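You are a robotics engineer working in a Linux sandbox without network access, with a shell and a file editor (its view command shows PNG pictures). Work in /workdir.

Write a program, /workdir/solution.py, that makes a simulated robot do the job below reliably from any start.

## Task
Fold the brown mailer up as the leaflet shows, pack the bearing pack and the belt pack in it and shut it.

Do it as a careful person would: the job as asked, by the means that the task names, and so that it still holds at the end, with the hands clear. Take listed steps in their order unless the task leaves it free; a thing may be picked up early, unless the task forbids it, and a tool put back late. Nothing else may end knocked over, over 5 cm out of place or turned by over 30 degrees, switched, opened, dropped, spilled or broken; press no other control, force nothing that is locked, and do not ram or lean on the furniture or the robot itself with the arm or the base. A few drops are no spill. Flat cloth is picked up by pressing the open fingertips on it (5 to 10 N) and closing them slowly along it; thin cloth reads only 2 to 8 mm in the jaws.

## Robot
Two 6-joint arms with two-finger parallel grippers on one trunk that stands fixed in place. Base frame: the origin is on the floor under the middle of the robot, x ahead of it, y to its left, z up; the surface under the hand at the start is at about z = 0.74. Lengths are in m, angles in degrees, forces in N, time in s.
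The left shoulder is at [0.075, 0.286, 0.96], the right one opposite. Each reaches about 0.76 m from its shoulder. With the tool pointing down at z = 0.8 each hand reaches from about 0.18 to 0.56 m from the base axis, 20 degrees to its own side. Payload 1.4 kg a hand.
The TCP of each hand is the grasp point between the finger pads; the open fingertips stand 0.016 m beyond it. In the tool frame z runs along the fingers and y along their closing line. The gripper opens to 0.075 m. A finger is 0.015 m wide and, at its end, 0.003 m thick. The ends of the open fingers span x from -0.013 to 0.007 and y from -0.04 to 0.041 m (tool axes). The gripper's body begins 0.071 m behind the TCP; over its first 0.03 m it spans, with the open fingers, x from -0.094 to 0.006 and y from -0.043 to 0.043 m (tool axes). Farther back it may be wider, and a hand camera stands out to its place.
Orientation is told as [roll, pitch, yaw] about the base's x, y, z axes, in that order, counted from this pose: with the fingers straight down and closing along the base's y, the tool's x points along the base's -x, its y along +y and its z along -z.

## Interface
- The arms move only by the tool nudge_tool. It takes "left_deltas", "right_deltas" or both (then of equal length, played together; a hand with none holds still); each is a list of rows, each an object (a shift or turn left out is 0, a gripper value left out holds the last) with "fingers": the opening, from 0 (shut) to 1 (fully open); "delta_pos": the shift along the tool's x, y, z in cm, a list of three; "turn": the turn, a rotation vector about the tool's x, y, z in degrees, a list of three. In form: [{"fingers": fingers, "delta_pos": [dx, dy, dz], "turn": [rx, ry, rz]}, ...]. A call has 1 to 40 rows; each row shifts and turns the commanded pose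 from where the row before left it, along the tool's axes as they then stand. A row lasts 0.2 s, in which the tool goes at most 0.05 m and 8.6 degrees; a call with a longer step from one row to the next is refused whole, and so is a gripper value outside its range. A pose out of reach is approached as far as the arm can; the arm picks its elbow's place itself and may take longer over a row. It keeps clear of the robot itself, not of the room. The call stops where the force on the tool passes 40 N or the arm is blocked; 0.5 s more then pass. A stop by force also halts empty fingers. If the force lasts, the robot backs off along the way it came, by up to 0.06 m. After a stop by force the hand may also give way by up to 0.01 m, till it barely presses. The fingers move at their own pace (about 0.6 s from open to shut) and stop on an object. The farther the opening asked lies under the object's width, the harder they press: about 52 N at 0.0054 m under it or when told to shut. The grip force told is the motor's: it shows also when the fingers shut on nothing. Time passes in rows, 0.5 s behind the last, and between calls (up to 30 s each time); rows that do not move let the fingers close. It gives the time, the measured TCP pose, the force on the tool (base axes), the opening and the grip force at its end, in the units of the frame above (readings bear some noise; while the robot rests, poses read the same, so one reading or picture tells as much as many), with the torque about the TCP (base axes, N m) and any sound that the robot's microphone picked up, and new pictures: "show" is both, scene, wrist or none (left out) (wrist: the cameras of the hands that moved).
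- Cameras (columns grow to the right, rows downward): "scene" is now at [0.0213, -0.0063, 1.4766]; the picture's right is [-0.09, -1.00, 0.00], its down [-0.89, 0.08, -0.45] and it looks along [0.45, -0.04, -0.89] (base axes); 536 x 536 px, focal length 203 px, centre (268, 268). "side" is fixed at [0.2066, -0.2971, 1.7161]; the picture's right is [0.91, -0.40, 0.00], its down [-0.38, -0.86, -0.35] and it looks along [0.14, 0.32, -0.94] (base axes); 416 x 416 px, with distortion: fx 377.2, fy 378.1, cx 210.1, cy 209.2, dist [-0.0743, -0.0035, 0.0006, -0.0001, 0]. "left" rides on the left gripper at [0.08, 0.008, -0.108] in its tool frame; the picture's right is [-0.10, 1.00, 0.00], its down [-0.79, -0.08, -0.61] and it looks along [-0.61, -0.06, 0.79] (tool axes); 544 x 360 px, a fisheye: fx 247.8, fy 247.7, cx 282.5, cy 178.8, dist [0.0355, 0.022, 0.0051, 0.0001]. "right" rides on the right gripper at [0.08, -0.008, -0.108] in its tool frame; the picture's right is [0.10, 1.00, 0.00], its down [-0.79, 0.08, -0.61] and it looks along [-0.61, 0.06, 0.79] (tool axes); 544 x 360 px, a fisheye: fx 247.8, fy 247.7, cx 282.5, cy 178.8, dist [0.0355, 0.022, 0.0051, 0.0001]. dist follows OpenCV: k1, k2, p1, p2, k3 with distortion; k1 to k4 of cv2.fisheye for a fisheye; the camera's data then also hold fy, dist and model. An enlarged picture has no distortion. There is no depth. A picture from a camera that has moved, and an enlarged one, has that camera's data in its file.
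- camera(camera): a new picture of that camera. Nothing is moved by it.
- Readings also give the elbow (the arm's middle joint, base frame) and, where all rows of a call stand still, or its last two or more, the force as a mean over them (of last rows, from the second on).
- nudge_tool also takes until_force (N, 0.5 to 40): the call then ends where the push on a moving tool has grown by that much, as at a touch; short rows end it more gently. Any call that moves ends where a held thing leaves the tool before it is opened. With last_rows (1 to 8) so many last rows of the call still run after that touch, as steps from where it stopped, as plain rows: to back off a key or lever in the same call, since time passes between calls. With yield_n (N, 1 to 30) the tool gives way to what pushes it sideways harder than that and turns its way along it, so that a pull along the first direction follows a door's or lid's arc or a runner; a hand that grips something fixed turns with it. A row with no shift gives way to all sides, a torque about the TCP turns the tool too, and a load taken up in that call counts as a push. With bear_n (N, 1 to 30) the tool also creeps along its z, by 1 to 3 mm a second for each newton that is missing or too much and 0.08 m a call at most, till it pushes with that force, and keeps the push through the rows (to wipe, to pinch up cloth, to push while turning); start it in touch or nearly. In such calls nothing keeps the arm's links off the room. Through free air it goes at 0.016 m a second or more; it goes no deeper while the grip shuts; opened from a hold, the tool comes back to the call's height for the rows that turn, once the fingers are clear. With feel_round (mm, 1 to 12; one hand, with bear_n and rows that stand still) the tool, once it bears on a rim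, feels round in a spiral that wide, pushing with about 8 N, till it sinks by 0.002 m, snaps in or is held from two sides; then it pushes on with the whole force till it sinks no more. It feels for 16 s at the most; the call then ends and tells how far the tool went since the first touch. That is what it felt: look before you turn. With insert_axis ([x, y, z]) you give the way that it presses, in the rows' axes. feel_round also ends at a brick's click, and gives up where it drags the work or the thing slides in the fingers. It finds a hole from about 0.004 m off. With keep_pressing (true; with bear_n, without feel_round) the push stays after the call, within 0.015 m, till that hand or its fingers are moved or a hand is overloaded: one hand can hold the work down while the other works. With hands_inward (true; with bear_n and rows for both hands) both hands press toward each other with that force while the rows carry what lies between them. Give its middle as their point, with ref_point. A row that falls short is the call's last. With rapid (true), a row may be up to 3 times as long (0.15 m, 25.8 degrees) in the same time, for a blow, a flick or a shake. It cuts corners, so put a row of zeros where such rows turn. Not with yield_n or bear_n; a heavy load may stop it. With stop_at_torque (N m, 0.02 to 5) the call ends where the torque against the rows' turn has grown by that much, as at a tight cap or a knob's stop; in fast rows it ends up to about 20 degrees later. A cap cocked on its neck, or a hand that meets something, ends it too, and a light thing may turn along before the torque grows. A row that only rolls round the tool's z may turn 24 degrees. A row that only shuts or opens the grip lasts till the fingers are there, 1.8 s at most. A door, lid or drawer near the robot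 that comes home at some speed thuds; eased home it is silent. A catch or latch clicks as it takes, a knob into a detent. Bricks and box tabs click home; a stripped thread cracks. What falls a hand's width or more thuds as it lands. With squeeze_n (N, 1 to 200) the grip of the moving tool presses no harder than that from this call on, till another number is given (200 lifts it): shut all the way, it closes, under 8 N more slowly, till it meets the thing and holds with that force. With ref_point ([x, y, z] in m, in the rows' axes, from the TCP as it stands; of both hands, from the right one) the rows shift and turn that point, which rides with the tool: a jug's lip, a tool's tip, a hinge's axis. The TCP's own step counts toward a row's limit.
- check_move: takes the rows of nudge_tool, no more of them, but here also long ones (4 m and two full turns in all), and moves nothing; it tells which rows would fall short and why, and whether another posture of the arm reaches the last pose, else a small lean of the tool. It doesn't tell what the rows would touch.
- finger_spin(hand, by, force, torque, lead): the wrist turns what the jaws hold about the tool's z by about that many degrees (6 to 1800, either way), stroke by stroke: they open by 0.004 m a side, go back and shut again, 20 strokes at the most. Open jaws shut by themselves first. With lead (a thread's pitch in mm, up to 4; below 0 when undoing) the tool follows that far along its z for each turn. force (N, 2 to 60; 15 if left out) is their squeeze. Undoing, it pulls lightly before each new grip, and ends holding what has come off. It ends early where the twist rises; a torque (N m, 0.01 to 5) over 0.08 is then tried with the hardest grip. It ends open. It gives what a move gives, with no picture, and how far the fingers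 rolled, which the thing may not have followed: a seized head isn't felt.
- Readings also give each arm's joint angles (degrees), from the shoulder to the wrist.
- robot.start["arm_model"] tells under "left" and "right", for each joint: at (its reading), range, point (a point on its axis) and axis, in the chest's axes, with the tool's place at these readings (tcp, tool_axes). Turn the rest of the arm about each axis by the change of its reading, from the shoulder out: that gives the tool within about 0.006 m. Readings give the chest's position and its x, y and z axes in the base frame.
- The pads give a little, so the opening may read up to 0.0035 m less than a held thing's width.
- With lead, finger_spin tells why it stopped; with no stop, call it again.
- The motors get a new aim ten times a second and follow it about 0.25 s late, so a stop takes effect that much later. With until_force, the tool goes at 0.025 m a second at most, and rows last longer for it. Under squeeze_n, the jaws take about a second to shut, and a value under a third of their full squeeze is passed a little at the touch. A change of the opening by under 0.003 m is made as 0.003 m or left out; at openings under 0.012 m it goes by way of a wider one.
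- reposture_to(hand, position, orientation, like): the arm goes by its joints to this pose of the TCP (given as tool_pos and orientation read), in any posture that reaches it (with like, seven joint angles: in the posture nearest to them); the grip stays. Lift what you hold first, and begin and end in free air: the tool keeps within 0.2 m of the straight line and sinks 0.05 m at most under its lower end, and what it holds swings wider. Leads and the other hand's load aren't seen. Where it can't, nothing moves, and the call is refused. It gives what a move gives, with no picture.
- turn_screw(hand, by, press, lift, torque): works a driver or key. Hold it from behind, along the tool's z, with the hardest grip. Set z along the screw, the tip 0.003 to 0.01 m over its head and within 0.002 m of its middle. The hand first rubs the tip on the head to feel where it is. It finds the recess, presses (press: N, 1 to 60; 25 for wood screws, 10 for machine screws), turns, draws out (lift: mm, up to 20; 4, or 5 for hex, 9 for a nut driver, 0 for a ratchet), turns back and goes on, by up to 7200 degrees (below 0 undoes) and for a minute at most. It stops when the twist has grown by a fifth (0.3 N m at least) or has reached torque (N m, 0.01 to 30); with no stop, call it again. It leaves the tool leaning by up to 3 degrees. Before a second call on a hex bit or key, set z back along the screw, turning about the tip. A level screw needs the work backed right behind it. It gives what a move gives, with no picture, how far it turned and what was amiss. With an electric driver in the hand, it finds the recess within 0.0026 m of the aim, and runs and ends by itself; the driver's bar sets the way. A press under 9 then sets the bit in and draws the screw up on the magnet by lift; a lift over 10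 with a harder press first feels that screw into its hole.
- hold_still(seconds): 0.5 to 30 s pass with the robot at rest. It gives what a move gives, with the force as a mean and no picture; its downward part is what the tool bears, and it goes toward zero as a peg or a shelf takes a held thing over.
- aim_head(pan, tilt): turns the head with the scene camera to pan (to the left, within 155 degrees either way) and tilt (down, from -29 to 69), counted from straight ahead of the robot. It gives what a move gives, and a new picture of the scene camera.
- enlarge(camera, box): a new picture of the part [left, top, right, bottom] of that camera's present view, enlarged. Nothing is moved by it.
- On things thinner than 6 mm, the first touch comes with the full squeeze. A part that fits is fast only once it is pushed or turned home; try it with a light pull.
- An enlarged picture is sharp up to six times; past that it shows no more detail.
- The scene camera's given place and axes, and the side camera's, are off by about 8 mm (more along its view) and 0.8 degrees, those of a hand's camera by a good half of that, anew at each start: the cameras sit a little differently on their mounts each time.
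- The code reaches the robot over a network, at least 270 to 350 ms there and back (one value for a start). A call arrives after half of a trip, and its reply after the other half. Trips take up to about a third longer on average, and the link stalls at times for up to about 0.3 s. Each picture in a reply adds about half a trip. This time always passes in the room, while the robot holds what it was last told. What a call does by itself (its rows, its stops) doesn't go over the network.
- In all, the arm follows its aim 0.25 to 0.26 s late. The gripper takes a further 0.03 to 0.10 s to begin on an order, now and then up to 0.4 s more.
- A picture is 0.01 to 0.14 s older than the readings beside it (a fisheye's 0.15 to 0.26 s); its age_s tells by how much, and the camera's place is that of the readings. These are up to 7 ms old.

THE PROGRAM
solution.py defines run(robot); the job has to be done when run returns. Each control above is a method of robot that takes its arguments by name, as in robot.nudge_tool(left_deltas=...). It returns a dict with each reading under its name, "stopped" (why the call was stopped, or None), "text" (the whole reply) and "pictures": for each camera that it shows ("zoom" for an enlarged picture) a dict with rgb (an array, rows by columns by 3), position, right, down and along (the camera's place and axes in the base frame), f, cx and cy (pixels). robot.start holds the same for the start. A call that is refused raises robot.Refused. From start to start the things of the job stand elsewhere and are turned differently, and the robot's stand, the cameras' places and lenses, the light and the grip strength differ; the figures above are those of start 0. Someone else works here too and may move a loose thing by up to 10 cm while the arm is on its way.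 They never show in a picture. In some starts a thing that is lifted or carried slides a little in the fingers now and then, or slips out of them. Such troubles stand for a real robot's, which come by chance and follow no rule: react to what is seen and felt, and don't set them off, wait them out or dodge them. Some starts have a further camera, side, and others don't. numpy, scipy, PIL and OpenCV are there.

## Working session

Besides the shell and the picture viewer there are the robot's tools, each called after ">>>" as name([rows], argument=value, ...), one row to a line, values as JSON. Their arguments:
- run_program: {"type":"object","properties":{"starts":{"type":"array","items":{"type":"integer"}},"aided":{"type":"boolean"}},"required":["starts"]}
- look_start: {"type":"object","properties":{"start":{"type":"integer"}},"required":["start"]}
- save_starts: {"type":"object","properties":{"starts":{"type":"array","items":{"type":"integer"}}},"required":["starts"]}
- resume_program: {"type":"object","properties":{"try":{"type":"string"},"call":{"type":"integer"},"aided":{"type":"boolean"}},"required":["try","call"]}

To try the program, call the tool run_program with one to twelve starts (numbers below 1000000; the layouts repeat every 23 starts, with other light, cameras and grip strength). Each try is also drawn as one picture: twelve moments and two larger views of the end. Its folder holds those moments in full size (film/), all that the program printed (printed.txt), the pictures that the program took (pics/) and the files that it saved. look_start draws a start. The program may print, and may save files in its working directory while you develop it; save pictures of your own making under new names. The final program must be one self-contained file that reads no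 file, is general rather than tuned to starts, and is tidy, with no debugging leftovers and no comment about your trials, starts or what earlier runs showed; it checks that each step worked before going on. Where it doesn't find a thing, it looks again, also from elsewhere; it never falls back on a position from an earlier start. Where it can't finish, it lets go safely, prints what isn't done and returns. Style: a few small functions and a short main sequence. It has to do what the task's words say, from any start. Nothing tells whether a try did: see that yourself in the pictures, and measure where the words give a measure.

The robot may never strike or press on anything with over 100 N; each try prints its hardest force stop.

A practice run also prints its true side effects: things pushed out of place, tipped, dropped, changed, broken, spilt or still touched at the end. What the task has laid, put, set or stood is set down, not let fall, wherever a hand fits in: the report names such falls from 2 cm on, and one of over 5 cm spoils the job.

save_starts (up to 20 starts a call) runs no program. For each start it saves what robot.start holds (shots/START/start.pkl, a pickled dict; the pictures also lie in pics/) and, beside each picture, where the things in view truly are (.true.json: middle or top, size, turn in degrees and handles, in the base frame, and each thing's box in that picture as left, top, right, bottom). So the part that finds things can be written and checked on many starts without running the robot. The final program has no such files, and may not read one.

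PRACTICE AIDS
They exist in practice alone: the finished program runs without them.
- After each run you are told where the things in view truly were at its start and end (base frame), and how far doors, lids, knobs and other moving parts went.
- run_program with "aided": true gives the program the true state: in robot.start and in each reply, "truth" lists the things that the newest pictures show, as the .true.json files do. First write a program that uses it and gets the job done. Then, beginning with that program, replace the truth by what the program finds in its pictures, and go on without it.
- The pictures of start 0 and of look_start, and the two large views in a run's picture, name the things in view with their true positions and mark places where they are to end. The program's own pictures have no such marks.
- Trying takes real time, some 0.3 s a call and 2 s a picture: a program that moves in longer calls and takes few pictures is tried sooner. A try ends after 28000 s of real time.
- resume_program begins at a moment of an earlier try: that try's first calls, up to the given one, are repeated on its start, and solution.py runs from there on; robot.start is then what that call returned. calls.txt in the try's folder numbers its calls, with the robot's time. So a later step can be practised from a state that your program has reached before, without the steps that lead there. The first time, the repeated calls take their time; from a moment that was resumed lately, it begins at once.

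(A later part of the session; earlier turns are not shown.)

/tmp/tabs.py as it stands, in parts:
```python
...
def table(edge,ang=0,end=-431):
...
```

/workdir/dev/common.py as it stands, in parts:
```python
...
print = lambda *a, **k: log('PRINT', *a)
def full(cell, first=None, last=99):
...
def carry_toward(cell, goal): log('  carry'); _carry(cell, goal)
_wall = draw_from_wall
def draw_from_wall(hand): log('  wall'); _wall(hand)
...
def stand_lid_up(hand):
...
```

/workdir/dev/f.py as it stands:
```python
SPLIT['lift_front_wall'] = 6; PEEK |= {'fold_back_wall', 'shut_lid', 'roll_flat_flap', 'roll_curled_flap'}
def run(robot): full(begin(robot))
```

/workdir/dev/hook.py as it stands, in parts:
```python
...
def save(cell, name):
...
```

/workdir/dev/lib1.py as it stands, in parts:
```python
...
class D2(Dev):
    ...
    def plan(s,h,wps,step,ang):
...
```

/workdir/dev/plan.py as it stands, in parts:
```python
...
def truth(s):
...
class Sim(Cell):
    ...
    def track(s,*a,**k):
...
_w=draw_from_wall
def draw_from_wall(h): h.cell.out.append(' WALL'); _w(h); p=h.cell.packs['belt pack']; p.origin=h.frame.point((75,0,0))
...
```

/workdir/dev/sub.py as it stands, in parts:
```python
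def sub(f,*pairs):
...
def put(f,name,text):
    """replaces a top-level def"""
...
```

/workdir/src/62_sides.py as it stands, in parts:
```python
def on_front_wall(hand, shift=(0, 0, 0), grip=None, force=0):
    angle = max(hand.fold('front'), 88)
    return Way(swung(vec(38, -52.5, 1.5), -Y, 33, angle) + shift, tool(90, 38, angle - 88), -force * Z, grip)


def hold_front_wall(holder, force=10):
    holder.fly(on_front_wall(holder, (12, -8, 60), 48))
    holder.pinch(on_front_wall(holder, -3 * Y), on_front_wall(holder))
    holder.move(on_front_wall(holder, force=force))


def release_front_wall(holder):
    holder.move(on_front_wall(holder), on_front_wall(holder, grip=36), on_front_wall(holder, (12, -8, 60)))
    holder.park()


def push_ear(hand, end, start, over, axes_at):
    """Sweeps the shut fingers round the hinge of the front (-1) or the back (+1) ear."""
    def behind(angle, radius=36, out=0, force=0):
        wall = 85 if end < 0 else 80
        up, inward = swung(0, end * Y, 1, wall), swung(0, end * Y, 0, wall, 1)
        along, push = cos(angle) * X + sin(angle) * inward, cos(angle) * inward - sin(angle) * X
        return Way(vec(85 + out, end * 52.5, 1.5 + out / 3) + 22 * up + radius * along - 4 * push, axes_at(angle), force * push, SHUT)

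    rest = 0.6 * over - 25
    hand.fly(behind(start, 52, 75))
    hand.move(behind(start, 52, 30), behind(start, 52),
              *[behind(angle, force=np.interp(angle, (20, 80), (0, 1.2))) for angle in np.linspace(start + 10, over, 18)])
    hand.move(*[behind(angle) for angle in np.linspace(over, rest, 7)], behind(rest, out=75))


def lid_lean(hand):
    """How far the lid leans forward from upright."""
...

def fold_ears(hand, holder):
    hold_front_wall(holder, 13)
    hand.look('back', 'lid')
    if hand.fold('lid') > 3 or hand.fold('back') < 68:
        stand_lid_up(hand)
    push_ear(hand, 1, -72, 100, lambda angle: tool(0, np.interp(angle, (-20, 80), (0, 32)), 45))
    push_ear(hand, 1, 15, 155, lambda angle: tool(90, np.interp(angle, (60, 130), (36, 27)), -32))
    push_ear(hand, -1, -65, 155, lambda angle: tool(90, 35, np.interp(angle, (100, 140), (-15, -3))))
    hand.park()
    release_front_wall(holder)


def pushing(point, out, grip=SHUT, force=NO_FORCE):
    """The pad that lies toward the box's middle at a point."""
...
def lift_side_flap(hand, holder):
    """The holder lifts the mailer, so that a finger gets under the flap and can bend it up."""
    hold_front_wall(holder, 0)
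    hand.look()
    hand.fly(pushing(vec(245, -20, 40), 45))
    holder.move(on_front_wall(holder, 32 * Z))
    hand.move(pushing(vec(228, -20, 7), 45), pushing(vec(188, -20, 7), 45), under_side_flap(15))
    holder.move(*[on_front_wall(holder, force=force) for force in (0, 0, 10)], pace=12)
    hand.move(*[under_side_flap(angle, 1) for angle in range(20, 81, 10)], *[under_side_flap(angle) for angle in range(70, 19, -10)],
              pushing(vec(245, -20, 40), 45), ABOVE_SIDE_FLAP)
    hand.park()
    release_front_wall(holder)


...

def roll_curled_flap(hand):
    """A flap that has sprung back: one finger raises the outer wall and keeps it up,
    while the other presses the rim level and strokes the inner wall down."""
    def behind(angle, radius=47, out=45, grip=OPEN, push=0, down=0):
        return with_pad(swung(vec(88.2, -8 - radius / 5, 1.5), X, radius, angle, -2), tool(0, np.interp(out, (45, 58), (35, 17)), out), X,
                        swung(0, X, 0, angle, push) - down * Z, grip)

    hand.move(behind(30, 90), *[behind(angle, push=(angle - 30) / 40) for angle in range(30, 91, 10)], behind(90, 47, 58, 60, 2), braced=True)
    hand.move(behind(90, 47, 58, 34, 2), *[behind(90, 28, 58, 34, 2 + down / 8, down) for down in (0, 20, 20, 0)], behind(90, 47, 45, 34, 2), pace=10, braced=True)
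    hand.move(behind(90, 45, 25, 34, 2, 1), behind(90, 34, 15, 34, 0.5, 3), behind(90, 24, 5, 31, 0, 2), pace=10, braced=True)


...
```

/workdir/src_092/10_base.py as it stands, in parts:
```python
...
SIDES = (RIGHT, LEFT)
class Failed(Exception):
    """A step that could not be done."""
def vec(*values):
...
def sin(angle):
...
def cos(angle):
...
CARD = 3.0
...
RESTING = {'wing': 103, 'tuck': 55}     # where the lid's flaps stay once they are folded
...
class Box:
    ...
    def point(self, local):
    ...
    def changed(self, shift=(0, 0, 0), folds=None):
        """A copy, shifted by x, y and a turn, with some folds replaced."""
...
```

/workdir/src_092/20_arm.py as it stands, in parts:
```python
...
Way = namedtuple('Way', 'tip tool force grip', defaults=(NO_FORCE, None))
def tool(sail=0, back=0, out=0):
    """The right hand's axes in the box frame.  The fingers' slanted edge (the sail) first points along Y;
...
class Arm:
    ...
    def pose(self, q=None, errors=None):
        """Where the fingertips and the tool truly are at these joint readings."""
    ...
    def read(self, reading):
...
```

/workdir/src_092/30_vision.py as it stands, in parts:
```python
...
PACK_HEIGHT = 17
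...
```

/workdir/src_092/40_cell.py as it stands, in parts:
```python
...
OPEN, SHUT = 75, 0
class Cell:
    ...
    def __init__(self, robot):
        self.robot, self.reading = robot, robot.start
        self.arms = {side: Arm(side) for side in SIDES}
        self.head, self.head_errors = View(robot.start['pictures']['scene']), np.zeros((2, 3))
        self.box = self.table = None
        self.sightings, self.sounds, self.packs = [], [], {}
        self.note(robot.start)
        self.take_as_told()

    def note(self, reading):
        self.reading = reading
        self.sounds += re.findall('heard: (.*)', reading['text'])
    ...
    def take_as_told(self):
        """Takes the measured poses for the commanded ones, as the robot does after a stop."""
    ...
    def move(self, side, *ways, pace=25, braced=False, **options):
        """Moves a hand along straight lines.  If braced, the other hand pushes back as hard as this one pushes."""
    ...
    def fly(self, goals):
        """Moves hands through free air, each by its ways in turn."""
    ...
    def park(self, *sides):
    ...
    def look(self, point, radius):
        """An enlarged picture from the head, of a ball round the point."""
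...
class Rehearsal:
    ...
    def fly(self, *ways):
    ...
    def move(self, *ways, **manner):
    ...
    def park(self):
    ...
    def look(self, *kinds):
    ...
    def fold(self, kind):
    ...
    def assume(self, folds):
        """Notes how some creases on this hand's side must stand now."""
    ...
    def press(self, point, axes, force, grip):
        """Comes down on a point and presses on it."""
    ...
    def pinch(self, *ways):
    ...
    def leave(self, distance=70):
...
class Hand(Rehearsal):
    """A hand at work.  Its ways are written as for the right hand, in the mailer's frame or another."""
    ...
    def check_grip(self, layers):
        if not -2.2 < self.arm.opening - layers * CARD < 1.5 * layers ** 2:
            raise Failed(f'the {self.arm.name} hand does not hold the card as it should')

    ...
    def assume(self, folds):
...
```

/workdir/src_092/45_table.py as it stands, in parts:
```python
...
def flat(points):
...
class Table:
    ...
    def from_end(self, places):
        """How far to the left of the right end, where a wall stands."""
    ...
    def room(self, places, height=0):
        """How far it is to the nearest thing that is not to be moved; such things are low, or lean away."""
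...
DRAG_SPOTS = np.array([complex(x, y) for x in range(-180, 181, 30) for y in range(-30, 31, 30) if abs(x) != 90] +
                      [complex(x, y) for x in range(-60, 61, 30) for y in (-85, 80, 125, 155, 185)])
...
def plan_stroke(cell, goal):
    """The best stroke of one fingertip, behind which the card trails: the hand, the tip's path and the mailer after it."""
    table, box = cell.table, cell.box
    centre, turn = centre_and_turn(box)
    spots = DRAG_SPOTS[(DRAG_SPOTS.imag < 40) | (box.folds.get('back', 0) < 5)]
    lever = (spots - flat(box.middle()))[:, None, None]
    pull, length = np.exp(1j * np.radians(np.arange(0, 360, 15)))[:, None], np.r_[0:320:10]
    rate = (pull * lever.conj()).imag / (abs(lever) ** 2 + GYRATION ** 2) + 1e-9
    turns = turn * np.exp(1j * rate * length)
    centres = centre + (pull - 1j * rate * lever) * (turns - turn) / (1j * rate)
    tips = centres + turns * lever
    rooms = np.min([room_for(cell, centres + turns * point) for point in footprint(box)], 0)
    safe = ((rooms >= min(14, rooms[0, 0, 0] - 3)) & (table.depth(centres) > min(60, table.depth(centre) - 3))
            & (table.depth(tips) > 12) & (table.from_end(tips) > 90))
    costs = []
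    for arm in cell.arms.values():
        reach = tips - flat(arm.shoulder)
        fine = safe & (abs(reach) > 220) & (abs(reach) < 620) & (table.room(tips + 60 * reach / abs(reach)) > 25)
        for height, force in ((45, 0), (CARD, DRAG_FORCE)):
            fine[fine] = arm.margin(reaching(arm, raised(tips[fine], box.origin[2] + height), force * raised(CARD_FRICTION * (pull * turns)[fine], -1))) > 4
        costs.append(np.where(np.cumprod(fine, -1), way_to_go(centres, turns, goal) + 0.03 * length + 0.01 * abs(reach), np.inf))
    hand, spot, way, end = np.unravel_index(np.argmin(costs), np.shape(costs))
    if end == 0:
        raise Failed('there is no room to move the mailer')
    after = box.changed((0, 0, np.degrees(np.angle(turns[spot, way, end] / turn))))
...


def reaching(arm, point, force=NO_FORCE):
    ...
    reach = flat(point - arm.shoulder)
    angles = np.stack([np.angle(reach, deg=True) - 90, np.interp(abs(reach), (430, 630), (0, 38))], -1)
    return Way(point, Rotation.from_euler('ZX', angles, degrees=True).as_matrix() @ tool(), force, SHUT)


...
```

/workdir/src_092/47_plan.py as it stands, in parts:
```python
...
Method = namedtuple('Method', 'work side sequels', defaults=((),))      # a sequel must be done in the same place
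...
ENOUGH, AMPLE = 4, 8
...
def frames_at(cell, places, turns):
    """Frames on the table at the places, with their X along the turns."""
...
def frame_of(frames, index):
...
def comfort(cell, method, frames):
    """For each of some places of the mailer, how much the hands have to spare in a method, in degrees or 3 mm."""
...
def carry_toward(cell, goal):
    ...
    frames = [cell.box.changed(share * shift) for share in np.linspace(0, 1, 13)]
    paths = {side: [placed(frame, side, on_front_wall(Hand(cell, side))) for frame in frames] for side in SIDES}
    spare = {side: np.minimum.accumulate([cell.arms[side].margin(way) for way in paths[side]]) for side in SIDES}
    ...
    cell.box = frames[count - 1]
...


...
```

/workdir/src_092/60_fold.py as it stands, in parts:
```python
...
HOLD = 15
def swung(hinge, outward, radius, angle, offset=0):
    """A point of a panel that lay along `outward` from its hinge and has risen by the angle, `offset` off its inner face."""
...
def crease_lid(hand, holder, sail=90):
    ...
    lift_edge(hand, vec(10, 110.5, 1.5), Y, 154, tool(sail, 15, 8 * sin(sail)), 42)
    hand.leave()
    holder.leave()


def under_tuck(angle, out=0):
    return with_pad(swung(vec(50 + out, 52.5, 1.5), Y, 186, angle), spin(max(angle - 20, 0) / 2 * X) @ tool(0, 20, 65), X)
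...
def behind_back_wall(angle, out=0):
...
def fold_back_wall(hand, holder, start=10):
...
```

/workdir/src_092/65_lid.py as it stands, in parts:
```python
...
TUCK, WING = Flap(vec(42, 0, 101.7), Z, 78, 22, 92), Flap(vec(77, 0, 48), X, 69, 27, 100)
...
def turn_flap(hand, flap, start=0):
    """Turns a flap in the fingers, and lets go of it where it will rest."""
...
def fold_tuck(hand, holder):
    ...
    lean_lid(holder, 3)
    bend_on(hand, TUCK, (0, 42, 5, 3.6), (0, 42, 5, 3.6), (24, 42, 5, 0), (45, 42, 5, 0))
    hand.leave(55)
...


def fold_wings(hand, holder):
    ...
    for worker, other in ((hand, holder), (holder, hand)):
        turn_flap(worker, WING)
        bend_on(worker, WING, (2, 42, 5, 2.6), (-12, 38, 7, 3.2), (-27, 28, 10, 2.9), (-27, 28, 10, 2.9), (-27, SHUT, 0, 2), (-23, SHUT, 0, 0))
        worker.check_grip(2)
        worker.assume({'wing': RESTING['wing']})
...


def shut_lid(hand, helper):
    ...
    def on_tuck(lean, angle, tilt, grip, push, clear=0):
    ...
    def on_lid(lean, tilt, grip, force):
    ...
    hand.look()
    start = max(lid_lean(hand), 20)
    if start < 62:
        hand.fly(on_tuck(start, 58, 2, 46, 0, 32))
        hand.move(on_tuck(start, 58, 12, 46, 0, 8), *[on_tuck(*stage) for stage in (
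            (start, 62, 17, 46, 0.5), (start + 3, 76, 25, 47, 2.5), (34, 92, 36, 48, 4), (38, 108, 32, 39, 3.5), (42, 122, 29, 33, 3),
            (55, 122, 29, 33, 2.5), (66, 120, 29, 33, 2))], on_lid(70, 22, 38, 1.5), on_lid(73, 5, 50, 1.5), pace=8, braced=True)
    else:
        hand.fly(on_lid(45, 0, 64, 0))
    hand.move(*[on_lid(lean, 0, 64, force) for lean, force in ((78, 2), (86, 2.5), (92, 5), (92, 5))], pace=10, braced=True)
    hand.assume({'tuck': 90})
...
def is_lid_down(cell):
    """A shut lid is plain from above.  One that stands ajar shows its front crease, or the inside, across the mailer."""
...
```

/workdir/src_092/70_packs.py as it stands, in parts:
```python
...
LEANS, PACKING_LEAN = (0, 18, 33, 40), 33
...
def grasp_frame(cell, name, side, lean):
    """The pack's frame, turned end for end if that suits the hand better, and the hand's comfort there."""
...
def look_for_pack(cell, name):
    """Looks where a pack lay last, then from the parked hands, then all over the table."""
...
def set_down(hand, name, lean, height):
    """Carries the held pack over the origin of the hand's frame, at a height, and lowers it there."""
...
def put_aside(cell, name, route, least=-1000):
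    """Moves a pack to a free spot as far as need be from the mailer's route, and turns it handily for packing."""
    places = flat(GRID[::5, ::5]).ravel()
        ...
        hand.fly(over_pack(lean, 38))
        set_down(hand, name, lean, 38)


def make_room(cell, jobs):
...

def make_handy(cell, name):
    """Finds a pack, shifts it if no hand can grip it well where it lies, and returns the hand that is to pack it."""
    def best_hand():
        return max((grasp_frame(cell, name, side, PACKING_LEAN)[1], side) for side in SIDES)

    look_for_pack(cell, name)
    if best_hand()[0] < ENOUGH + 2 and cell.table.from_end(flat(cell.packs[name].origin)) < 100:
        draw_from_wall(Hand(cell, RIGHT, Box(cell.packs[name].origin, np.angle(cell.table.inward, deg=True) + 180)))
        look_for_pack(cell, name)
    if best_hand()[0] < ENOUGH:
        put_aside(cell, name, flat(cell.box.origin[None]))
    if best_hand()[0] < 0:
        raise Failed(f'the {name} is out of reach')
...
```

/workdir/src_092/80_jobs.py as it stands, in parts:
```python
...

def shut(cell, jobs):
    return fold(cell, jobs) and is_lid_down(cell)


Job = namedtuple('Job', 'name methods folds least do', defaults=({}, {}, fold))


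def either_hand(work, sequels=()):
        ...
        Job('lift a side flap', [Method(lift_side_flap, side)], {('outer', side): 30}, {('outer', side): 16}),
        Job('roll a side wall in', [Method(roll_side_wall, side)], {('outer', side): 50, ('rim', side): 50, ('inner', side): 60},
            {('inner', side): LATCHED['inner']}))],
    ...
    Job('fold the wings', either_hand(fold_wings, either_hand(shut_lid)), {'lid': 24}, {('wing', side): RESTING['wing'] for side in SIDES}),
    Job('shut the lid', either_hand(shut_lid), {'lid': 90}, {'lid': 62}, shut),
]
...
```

View /tmp/a.png

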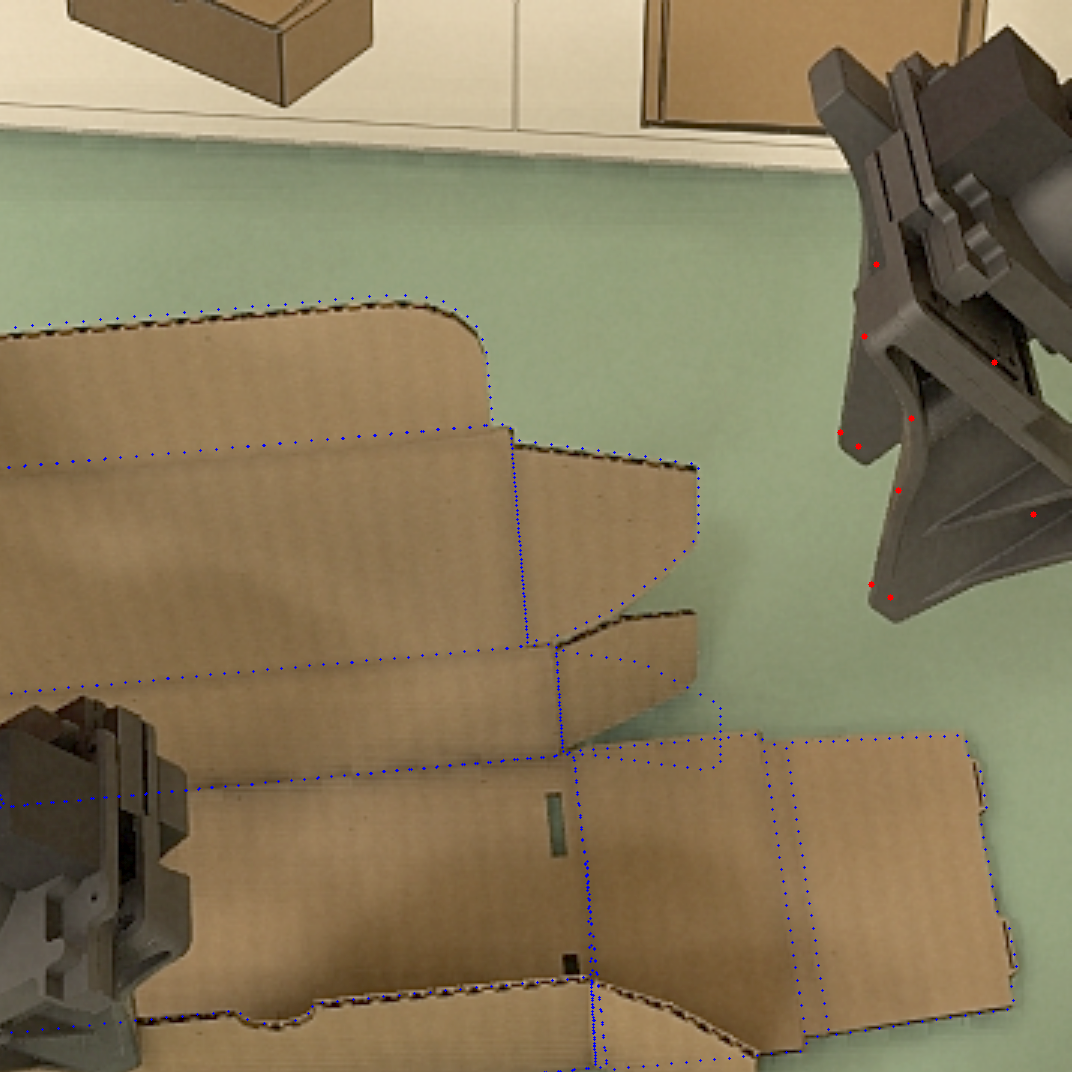

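```bash
cd /workdir; cat dev/sub.py; cat > /tmp/e.py <<'E'
exec(open('/workdir/dev/sub.py').read())
sub('40',("""                self.take_as_told()
                raise Failed(f'a move was cut short""","""                self.take_as_told()
                for arm in plans:
                    arm.aim = Way(*arm.pose())
                raise Failed(f'a move was cut short"""),
 ("""        if not -2.2 < self.arm.opening - layers * CARD < 1.5 * layers ** 2:""","""        if not 2.1 * layers - 1.3 < self.arm.opening < layers * CARD + 1.5 * layers ** 2:"""))
sub('45',("""np.interp(abs(reach), (430, 630), (0, 38))""","""np.interp(abs(reach), (250, 340, 430, 630), (-10, 0, 0, 38))"""),
 ("[fine], -1))) > 4","[fine], -1))) > 5.5"),
 ("""DRAG_SPOTS[(DRAG_SPOTS.imag < 40) | (box.folds.get('back', 0) < 5)]""","""DRAG_SPOTS[((DRAG_SPOTS.imag < 40) | (box.folds.get('back', 0) < 5)) & ((DRAG_SPOTS.imag > -40) | (box.folds.get('front', 0) < 5))]"""))
sub('47',("on_front_wall(Hand(cell, side))","on_front_wall()"))
sub('60',("""    hand.leave()
    holder.leave()


def behind_lid""","""    hand.leave()
    holder.leave(110)


def behind_lid"""))
put('60','fold_back_wall','''def fold_back_wall(hand, holder):
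    """The fingers weave on their way down the lid, so that their friction does not buckle it."""
    def pushing_at(angle, out=0):
        return behind_lid(angle, out, np.interp(angle, (20, 50, 80, 120, 132, 158), (0, 0.9, 1, 2.2, 4, 20)))

    holder.press(vec(165, 0, 5), tool(90, 38), HOLD, 60)
    hand.fly(behind_lid(10, 110))
    hand.move(*map(pushing_at, range(10, 81, 7)))
    hand.move(*[pushing_at(angle, (12, -4)[i % 2]) for i, angle in enumerate((87, 94, 101, 108, 114, 120, 123, 126, 129))], pace=10)
    hand.move(*map(pushing_at, range(132, 145, 3)))
    with suppress(Failed):      # the wall may block the arm at the very end
        hand.move(*map(pushing_at, (147, 151, 155, 159, 159, 159)))
    hand.move(*[behind_back_wall(angle) for angle in np.linspace(158, 55, 14)], behind_back_wall(55, 110))
    hand.park()
    holder.leave()
''')
put('62','on_front_wall','''def on_front_wall(shift=(0, 0, 0), grip=None, force=0):
    return Way(vec(38, -53, 34.5) + shift, tool(90, 38, 1), -force * Z, grip)


ABOVE_FRONT_WALL = on_front_wall((14, 0, 74), 62)
''')
put('62','hold_front_wall','''def hold_front_wall(holder, force=10):
    holder.fly(ABOVE_FRONT_WALL)
    holder.pinch(on_front_wall(-3 * Y), on_front_wall())
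    holder.move(on_front_wall(force=force))
''')
put('62','release_front_wall','''def release_front_wall(holder):
    holder.move(on_front_wall(), on_front_wall(grip=62), on_front_wall(), ABOVE_FRONT_WALL)
    holder.park()
''')
put('62','push_ear','''def push_ear(hand, end, start, over, reach, axes_at):
    """Sweeps the shut fingers round the hinge of the front (-1) or the back (+1) ear."""
    def behind(angle, radius=reach, out=0, force=0):
        wall = 85 if end < 0 else 80
        up, inward = swung(0, end * Y, 1, wall), swung(0, end * Y, 0, wall, 1)
        along, push = cos(angle) * X + sin(angle) * inward, cos(angle) * inward - sin(angle) * X
        return Way(vec(85 + out, end * 52.5, 1.5 + out / 3) + 22 * up + radius * along - 4 * push, axes_at(angle), force * push, SHUT)

    rest = 0.6 * over - 25
    hand.fly(behind(start, 52, 75))
    hand.move(behind(start, 52, 30), behind(start, 52),
              *[behind(angle, force=np.interp(angle, (10, 70, 130, 168), (0, 1.4, 1.6, 2.4))) for angle in np.linspace(start + 10, over, 18)])
    hand.move(*[behind(angle) for angle in np.linspace(over, rest, 7)], behind(rest, out=75))
''')
put('62','fold_ears','''def fold_ears(hand, holder):
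    """The ears are folded far over, so that they rest square: one that sticks out is lifted by the side flap, and its wall with it."""
    hold_front_wall(holder, 13)
    hand.look('back', 'lid')
    if hand.fold('lid') > 3 or hand.fold('back') < 68:
        stand_lid_up(hand)
    slipped_off_before = hand.fold('back ear') != 0
    push_ear(hand, 1, -72, 100, 25 if slipped_off_before else 31, lambda angle: tool(0, np.interp(angle, (-20, 80), (0, 32)), 45))
    push_ear(hand, 1, 15, 166, 33, lambda angle: tool(90, np.interp(angle, (60, 130), (36, 27)), -32))
    push_ear(hand, -1, -65, 150, 33, lambda angle: tool(90, 35, np.interp(angle, (100, 140), (-15, -3))))
    hand.park()
    release_front_wall(holder)
''')
sub('62',("on_front_wall(holder, 32 * Z)","on_front_wall(32 * Z)"),("on_front_wall(holder, force=force) for force in (0, 0, 10)","on_front_wall(force=force) for force in (0, 0, 10)"),
 ("def roll_curled_flap(hand):","def roll_curled_flap(hand, holder=None):"))
sub('65',("(0, 42, 5, 3.6), (0, 42, 5, 3.6), (24","(0, 42, 5, 3.6), (-10, 42, 5, 4.3), (-10, 42, 5, 4.3), (24"),
 ("""    start = max(lid_lean(hand), 20)
    if start < 62:
        hand.fly(on_tuck(start, 58, 2, 46, 0, 32))
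        hand.move(on_tuck(start, 58, 12, 46, 0, 8), *[on_tuck(*stage) for stage in (
            (start, 62, 17, 46, 0.5), (start + 3, 76, 25, 47, 2.5), (34, 92, 36, 48, 4), (38, 108, 32, 39, 3.5), (42, 122, 29, 33, 3),
            (55, 122, 29, 33, 2.5), (66, 120, 29, 33, 2))], on_lid(70, 22, 38, 1.5), on_lid(73, 5, 50, 1.5), pace=8, braced=True)
    else:
        hand.fly(on_lid(45, 0, 64, 0))
""","""    start = np.clip(lid_lean(hand), 20, 52)
    hand.fly(on_tuck(start, 45, 2, 46, 0, 32))
    hand.move(on_tuck(start, 50, 12, 46, 0, 8), *[on_tuck(max(lean, start), *stage) for lean, *stage in (
        (20, 62, 17, 46, 0.5), (25, 76, 25, 47, 2.5), (34, 92, 36, 48, 4), (38, 108, 32, 39, 3.5), (42, 122, 29, 33, 3),
        (55, 122, 29, 33, 2.5), (66, 120, 29, 33, 2))], on_lid(70, 22, 38, 1.5), on_lid(73, 5, 50, 1.5), pace=8, braced=True)
"""),
 ("""        turn_flap(worker, WING)
""","""        turn_flap(worker, WING)
        worker.assume({'wing': 55})
"""))
put('80','shut','''def shut(cell, jobs):
    if fold(cell, jobs) and is_lid_down(cell):
        return True
    cell.box = cell.box.changed(folds={'lid': 52, 'tuck': RESTING['tuck']})
    cell.track('lid')
    return False
''')
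sub('80',("{'lid': 90}, {'lid': 62}, shut)","{'lid': 90}, do=shut)"),
 ("[Method(roll_side_wall, side)]","[Method(roll_side_wall, side, [Method(roll_curled_flap, side)])]"))
put('70','draw_from_wall','''def draw_pack(hand, helper=None):
    hand.press(PACK_HEIGHT * Z, tool(90, 33), 4, SHUT)
    hand.move(*[Way(vec(x, 0, PACK_HEIGHT), tool(90, 33), vec(1.5, 0, -4)) for x in (10, 80)], pace=12)
    hand.leave(50)


def draw_nearer(cell, name):
    """Draws a pack that cannot be gripped where it lies toward the open table in front of an arm, with a fingertip."""
    place, turns, plans = flat(cell.packs[name].origin), np.exp(1j * np.radians(np.arange(0, 360, 15))), []
    ends = place + 75 * turns
    for side in SIDES:
        frames = frames_at(cell, np.full(len(turns), place), side * turns)
        fine = (comfort(cell, Method(draw_pack, side), frames) > 1) & (cell.table.room(ends) > 35) & (abs(ends - flat(cell.box.origin)) > 150)
        costs = np.where(fine, abs(ends - complex(420, -240 * side)), np.inf)
        plans.append((costs.min(), side, frame_of(frames, costs.argmin())))
    cost, side, frame = min(plans, key=lambda plan: plan[0])
    if cost < np.inf:
        draw_pack(Hand(cell, side, frame))
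''')
put('70','make_handy','''def make_handy(cell, name):
    """Finds a pack, shifts it if no hand can grip it well where it lies, and returns the hand that is to pack it."""
    for shifts in range(4):
        look_for_pack(cell, name)
        ease, side = max((grasp_frame(cell, name, side, PACKING_LEAN)[1], side) for side in SIDES)
        at_wall = cell.table.from_end(flat(cell.packs[name].origin)) < 100
        if ease > (ENOUGH + 2 * at_wall if shifts < 3 else 0):
            return side
        if at_wall or not put_aside(cell, name, flat(cell.box.origin[None])):
            draw_nearer(cell, name)
    raise Failed(f'the {name} is out of reach')
''')
sub('70',("""        set_down(hand, name, lean, 38)
""","""        set_down(hand, name, lean, 38)
    return score > least
"""),('''and turns it handily for packing."""''','''and turns it handily for packing.  Tells whether it could."""'''))
E
cp -r src src_092b; python3 /tmp/e.py; sed -i 's/^_wall = draw_from_wall/_wall = draw_nearer/; s/^def draw_from_wall(hand): log(.  wall.); _wall(hand)/def draw_nearer(cell, name): log("  wall draw nearer"); _wall(cell, name)/' dev/common.py; cat dev/plan.py | cut -c1-200; python3 dev/mk.py dev/f.py 2>&1 | tail -5
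```

```text
def sub(f,*pairs):
    import glob
    f=glob.glob(f'/workdir/src/{f}*')[0]; s=open(f).read()
    for a,b in pairs:
        if a not in s: print('!!! NOT FOUND',f,a[:70])
        s=s.replace(a,b)
    open(f,'w').write(s)
def put(f,name,text):
    """replaces a top-level def"""
    import glob,re
    f=glob.glob(f'/workdir/src/{f}*')[0]; s=open(f).read()
    m=re.search(r'^def %s\(.*?(?=^\S|\Z)'%name,s,re.S|re.M)
    m=re.compile(r'^def %s\(.*?\n(?=^\S|\Z)'%name,re.S|re.M).search(s)
    open(f,'w').write(s[:m.start()]+(text.strip('\n')+'\n\n\n' if text.strip() else '')+s[m.end():])
"""python3 dev/plan.py starts... : runs the planner with ideal execution on the saved starts"""
exec(open('/workdir/dev/ld2.py').read())
import types,traceback
REF=loadcell('081_start6','cal'); RT=REF.table
def truth(s):
    T={}
    for f in glob.glob(f'/workdir/shots/{s}/pics/*.true.json'):
        t=json.load(open(f)); T.update({e['name']:e for e in (t['things'] if isinstance(t,dict) else t)})
    return T
def frame(e,off=90): return Box((*1000*vec(*e['centre'][:2]),740),e['yaw']+off)
SKEW={11:(310,-430),13:(380,-430),14:(380,-430),22:(400,-430)}
def world(s):
    T=truth(s); box=frame(T['brown mailer']); own=glob.glob(f'/workdir/runs/{{08[1-9],09,1}}*_start{s}/ck_cal.pkl')
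    own=[f for f in sorted(glob.glob(f'/workdir/runs/*_start{s}/ck_cal.pkl')) if f.split('/')[3]>='081']
    if own: tab=loadcell(own[-1].split('/')[3],'cal').table
    else:
        vs=[View(loadpic(f)) for f in glob.glob(f'/workdir/shots/{s}/pics/*.png') if 'side' not in f and os.path.exists(f[:-4]+'.true.json')]
        green=cv2.morphologyEx(np.any([is_table(*from_above(v,740)) for v in vs if v.lens['model']!='fisheye'],0).astype('uint8'),cv2.MORPH_OPEN,np.ones((9,9)))>0
        tab=Table.__new__(Table); tab.inward=np.exp(1j*np.radians(-45 if s in(11,13,14,22) else 0)); G=flat(GRID[green])/tab.inward; near=abs(flat(GRID[green])-flat(box.origin))<450
        tab.edge=np.percentile(G.real[near],0.2); tab.end=np.percentile(G.imag[near],0.1)
        if s not in (11,13,14,22):
            tab.edge={3:233,5:183,9:233,10:283,2:233,18:233,8:183,4:183,20:183,0:233,1:233,7:233,12:233,6:283,16:283,17:283,19:283,15:333,21:333}.get(s,183+50*round((tab.edge-183)/50)); tab.end=-429 i
        else: tab.edge,tab.end=SKEW[s]
        P=flat(GRID); Q=(RT.edge+tab.depth(P)+1j*(RT.end+tab.from_end(P)))*RT.inward
        tab.free=(RT.room(Q)>0)|(tab.depth(P)<8); tab.clear(0,0)
    return box,{n:frame(T[n]) for n in PACKS},tab
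class Sim(Cell):
    def __init__(s,start):
        s.arms={k:Arm(k) for k in SIDES}; s.box,s.packs,s.table=world(start); s.sounds=[]; s.out=[]; s.worst=99
        for k,a in s.arms.items(): a.opening=0; a.aim=s.parking(k); a.joints=a.solve(a.aim)
        for p in s.packs.values(): s.table.clear(flat(p.origin),70)
    def play(s,steps,**k):
        for side,st in steps.items():
            a=s.arms[side]
            for w in st:
                s.worst=min(s.worst,a.margin(w))
                if w.grip is not None: a.opening=w.grip
            a.aim=st[-1]; a.joints=a.solve(a.aim)
    def track(s,*a,**k):
        if 'lid' in a and 'back' in a and s.box.folds.get('back',0)>60 and s.box.folds['lid']>4: s.box.folds['lid']-=6
    def look_from_hand(s,side): pass
    def withdraw(s): s.park(*SIDES)
Arm.learn_lag=lambda *a:None; Hand.check_grip=lambda *a:None; check_hold=lambda *a:None; find_packs=lambda *a:True; look_for_pack=lambda *a:None; is_lid_down=lambda c:True
Hand.heard=lambda h,s:len(h.ways)>45
is_packed=lambda c,n: n in c.packs and np.linalg.norm(c.packs[n].origin-c.box.origin)<60
_d,_c,_b,_p=drag_toward,carry_toward,bring_within_reach,pick_up
def drag_toward(c,g): c.out.append('d'); _d(c,g)
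def carry_toward(c,g): c.out.append('c'); _c(c,g)
def pick_up(c,n,side,lean,*a): c.out.append(f' P({n[:4]},{"RL"[side<0]},{lean})'); _p(c,n,side,lean,*a)
_w=draw_from_wall
def draw_from_wall(h): h.cell.out.append(' WALL'); _w(h); p=h.cell.packs['belt pack']; p.origin=h.frame.point((75,0,0))
def bring_within_reach(c,jobs):
    m=_b(c,jobs); c.out.append(f' {len(JOBS)-len(jobs)}{"RL"[m.side<0]}:{best_method(c,jobs[0].methods)[1]:.0f}'); return m
def sim(start):
    c=Sim(start); t=time.time(); T=c.table
    head=f'{start} e{T.edge:.0f} a{np.degrees(np.angle(T.inward)):.0f} end{T.end:.0f}:'
    try:
        for i,job in enumerate(JOBS):
            c.worst=99; job.do(c,JOBS[i:])
            if c.worst<0: c.out.append(f'[!{c.worst:.0f}]')
            if 'tuck' in job.folds: c.box.folds['tuck']=55
            if job.name.startswith('fold the back'): c.box.folds['lid']=10
    except Failed as e: c.out.append(f' FAILED {job.name}: {e} '+'>'.join(f.name for f in traceback.extract_tb(e.__traceback__)[2:]))
    except Exception: c.out.append(traceback.format_exc()[-600:])
    print(head,''.join(c.out),f'({time.time()-t:.0f}s)',flush=True); return c
if __name__=='__main__':
    for s in sys.argv[1:]: sim(int(s))
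```

```bash
cd /workdir; python3 - <<'E'
s=open('dev/plan.py').read()
s=s.replace("_w=draw_from_wall","_w=draw_pack").replace("def draw_from_wall(h): h.cell.out.append(' WALL'); _w(h); p=h.cell.packs['belt pack']; p.origin=h.frame.point((75,0,0))",
"def draw_pack(h,o=None):\n    _w(h)\n    if isinstance(h,Hand): h.cell.out.append(' DRAW'); p=min(h.cell.packs.values(),key=lambda p:np.linalg.norm(p.origin-h.frame.origin)); p.origin=h.frame.point((75*h.side,0,0))")
open('dev/plan.py','w').write(s)
E
cat dev/ld.py | head; (python3 dev/plan.py 0 1 2 3 4 5 6 7 8 9 > /tmp/p1.txt 2>&1 &) ; python3 dev/plan.py 10 12 15 16 17 18 19 20 21 > /tmp/p2.txt 2>&1; sleep 15; cat /tmp/p1.txt /tmp/p2.txt | cut -c1-260
```

```text
import os,pickle,time,glob,json,sys; os.chdir('/tmp')
for f in sorted(glob.glob('/workdir/src/*.py')): exec(compile(open(f).read(),f,'exec'))
np.set_printoptions(precision=1,suppress=True,linewidth=200)
def loadviews(f):
    out=[]
    for lens,eye,axes,r,b,l in pickle.load(open(f,'rb')):
        v=View.__new__(View); v.lens,v.eye,v.axes=lens,eye,axes; v.red,v.blue,v.light=(x.astype('float32') for x in (r,b,l)); out.append(v)
    return out
0 e233 a0 end-429:  P(belt,R,33) P(bear,L,0)d 1L:7 2L:9 3R:13 4R:11c 5L:10 6R:15 7L:8 8R:19 9R:13 10L:18 11L:10 12R:14 P(belt,R,33) 13L:20 P(bear,L,33) 14R:9 15L:8 16L:20 (8s)
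1 e232 a0 end-477:  P(belt,R,33) P(bear,L,0)d 1R:8 2R:7 3L:11 4L:10c 5L:10 6R:15 7L:15 8R:12 9R:12 10L:18 11L:12 12R:20 P(belt,R,33) 13L:20 P(bear,L,33)c 14L:14 15R:14 16R:16 (8s)
2 e233 a0 end-479:  P(belt,R,0) P(bear,L,0)dd 1L:13 2L:10 3R:12dd 4L:14 5R:13 6R:16c 7L:8 8R:12 9R:19 10L:20 11L:19 12R:20 P(belt,R,33) 13L:20 P(bear,L,33) 14R:8 15R:9 16L:16 (9s)
3 e233 a0 end-479:  P(belt,R,33) P(bear,L,0)d 1R:8 2R:8 3L:13 4L:12c 5L:10 6R:16 7L:13 8R:19 9R:12 10L:18 11L:12 12R:20 P(belt,R,33) 13L:20 P(bear,L,33)c 14R:13 15R:16 16L:17 (9s)
4 e167 a2 end-451:  P(belt,R,33) P(bear,L,0)d 1R:13d 2R:15 3L:15 4L:14c 5L:14 6R:12 7L:8 8R:12 9R:8 10L:11 11L:5 12R:17 P(belt,R,33) 13L:17 P(bear,L,33)c 14R:12 15R:13 16L:19 (8s)
5 e183 a0 end-479:  P(bear,L,0)d 1R:16 2R:8 3L:10d 4L:15 5R:12 6R:10c 7L:8 8R:12 9R:19 10L:19 11L:17 12R:20 P(belt,R,33) 13L:20 P(bear,L,33) 14R:8 15R:9 16L:16 (11s)
6 e274 a-0 end-479:  P(bear,L,0)dd 1R:8 2R:7 3L:12 4L:11c 5R:10 6R:15 7L:14 8R:12 9R:12 10L:19 11L:13 DRAW 12R:20 P(belt,R,33) 13L:20 P(bear,L,33)c 14R:13 15R:16 16L:17 (12s)
7 e233 a0 end-479:  P(belt,R,18) P(bear,L,0)dd 1L:16 2L:9 3R:10dd 4L:13 5R:14 6R:15c 7L:8 8R:12 9R:19 10L:20 11L:19 12R:20 P(belt,R,33) 13L:20 P(bear,L,33) 14R:8 15R:9 16L:16 (9s)
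8 e183 a0 end-479:  P(belt,R,33) P(bear,L,0)d 1R:9 2R:7 3L:13 4L:12c 5R:10 6R:15 7L:15 8R:12 9R:12 10L:18 11L:12 12R:20 P(belt,R,33) 13L:20 P(bear,L,33)c 14L:13 15L:17 16R:17 (12s)
9 e233 a0 end-479:  P(belt,R,18) P(bear,L,0)d 1R:8 2R:8 3L:12 4L:11c 5L:10 6R:16 7L:13 8R:19 9R:12 10L:18 11L:12 12R:20 P(belt,R,33) 13L:20 P(bear,L,33)c 14R:13 15R:16 16L:17 (10s)
10 e283 a0 end-479:  P(belt,R,0) P(bear,L,0)dd 1L:15 2L:8 3R:12dd 4L:10 5R:10 6R:17c 7L:8 8R:12 9R:19 10L:20 11L:19 12R:20 P(belt,R,33) 13L:20 P(bear,L,33) 14R:8 15R:9 16L:16 (10s)
12 e233 a0 end-479:  P(bear,L,18)dd 1R:9 2R:8 3L:13 4L:11c 5L:10 6R:16 7L:13 8R:19 9R:12 10L:18 11L:12 DRAW 12R:20 P(belt,R,33) 13L:20 P(bear,L,33)c 14R:13 15R:16 16L:17 (9s)
15 e333 a0 end-479:  P(belt,R,18) P(bear,L,18)ddddd 1R:7 2R:9 3L:9 4L:8c 5L:10 6R:16 7L:14 8R:19 9R:12 10L:18 11L:12 12R:20 P(belt,R,33) 13L:20 P(bear,L,33)c 14R:13 15R:16 16L:17 (14s)
16 e283 a0 end-479:  P(bear,L,33)dd 1R:12 2R:9 3L:10 4L:5c 5L:10 6R:16 7L:14 8R:19 9R:12 10L:18 11L:12 12R:20 P(belt,R,33) 13L:20 P(bear,L,33)c 14R:13 15R:16 16L:17 (11s)
17 e283 a0 end-429:  P(belt,R,18) P(bear,L,0)d 1L:11 2L:9 3R:13dd 4L:13 5R:16 6R:14c 7L:8 8R:12 9R:16 10L:20 11L:15 12R:20 P(belt,R,33) 13L:20 P(bear,L,33) 14R:8 15R:12 16L:20 (7s)
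18 e233 a0 end-479:  P(bear,L,0)d 1L:11 2L:8 3R:10 4R:9c 5L:10 6R:16 7L:13 8R:19 9R:12 10L:18 11L:12 12R:20 P(belt,R,33) 13L:20 P(bear,L,33)c 14R:13 15R:16 16L:17 (7s)
19 e283 a0 end-479:  P(bear,L,18)ddd 1R:10 2R:9 3L:10 4L:8c 5L:10 6R:16 7L:14 8R:19 9R:12 10L:18 11L:12 DRAW 12R:20 P(belt,R,33) 13L:20 P(bear,L,33)c 14R:13 15R:16 16L:17 (8s)
20 e183 a0 end-429:  P(belt,R,33) P(bear,L,0)ddd 1R:10 2R:10 3L:10d 4L:11 5R:10 6R:7c 7L:8 8R:12 9R:16 10L:20 11L:15 12R:20 P(belt,R,33) 13L:20 P(bear,L,33) 14R:8 15R:12 16L:20 (10s)
21 e333 a0 end-479:  P(bear,L,0)ddddd 1L:5 2L:9 3R:9 4R:8c 5L:10 6R:16 7L:12 8R:19 9R:12 10L:18 11L:12 12R:20 P(belt,R,33) 13L:20 P(bear,L,33) 14R:6 15R:8 16L:20 (11s)
```

```bash
cd /workdir; cat > /tmp/t.py <<'E'
exec(open('/workdir/dev/plan.py').read().split("class Sim")[0])
ims=[]
for s in (11,13,14,22):
    T=truth(s); print(s,{k:(np.round(1000*vec(*v['centre'][:2])).tolist(),v.get('yaw')) for k,v in T.items() if 'centre' in v and not k.startswith('brown mailer ')})
    fs=sorted(glob.glob(f'/workdir/shots/{s}/pics/*scene.png')); ims.append(np.array(Image.open(fs[0]).convert('RGB').resize((640,640))))
    st=pickle.load(open(f'/workdir/shots/{s}/start.pkl','rb')); print([(k,st[k]) for k in st if 'tool_pos' in k or 'head' in k])
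Image.fromarray(np.vstack([np.hstack(ims[:2]),np.hstack(ims[2:])])).save('/tmp/a.png')
E
python3 /tmp/t.py | cut -c1-900; ls runs | grep -E "start(11|13|14|22|34|45|36|37)$"
```

```text
11 {'brown mailer': ([289.0, -323.0], -138.0), 'bearing pack': ([403.0, -116.0], 61.0), 'belt pack': ([130.0, -560.0], 106.0), 'leaflet': ([576.0, -570.0], -139.0)}
[('left_tool_pos', [0.3157, 0.3466, 0.9482]), ('right_tool_pos', [0.1862, -0.6227, 0.9497]), ('head pan, tilt', [-51.3, 67.0])]
13 {'brown mailer': ([376.0, -375.0], -149.0), 'bearing pack': ([556.0, -75.0], -106.0), 'belt pack': ([140.0, -555.0], -167.0)}
[('left_tool_pos', [0.3158, 0.3471, 0.9468]), ('right_tool_pos', [0.1571, -0.536, 1.0256]), ('head pan, tilt', [-33.1, 51.9])]
14 {'brown mailer': ([400.0, -290.0], 178.0), 'bearing pack': ([497.0, -88.0], 67.0), 'belt pack': ([211.0, -596.0], 73.0), 'silicone sock': ([651.0, 124.0], -135.0)}
[('left_tool_pos', [0.3154, 0.3452, 0.95]), ('right_tool_pos', [0.161, -0.5459, 0.9913]), ('head pan, tilt', [-41.3, 66.0])]
22 {'brown mailer': ([454.0, -398.0], 84.0), 'bearing pack': ([601.0, -64.0], -46.0), 'belt pack': ([171.0, -508.0], 102.0), 'leaflet': ([588.0, -674.0], -139.0)}
[('left_tool_pos', [0.3149, 0.3455, 0.9498]), ('right_tool_pos', [0.1869, -0.6254, 0.951]), ('head pan, tilt', [-37.3, 65.2])]
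017_start13
089_start34
089_start45
```

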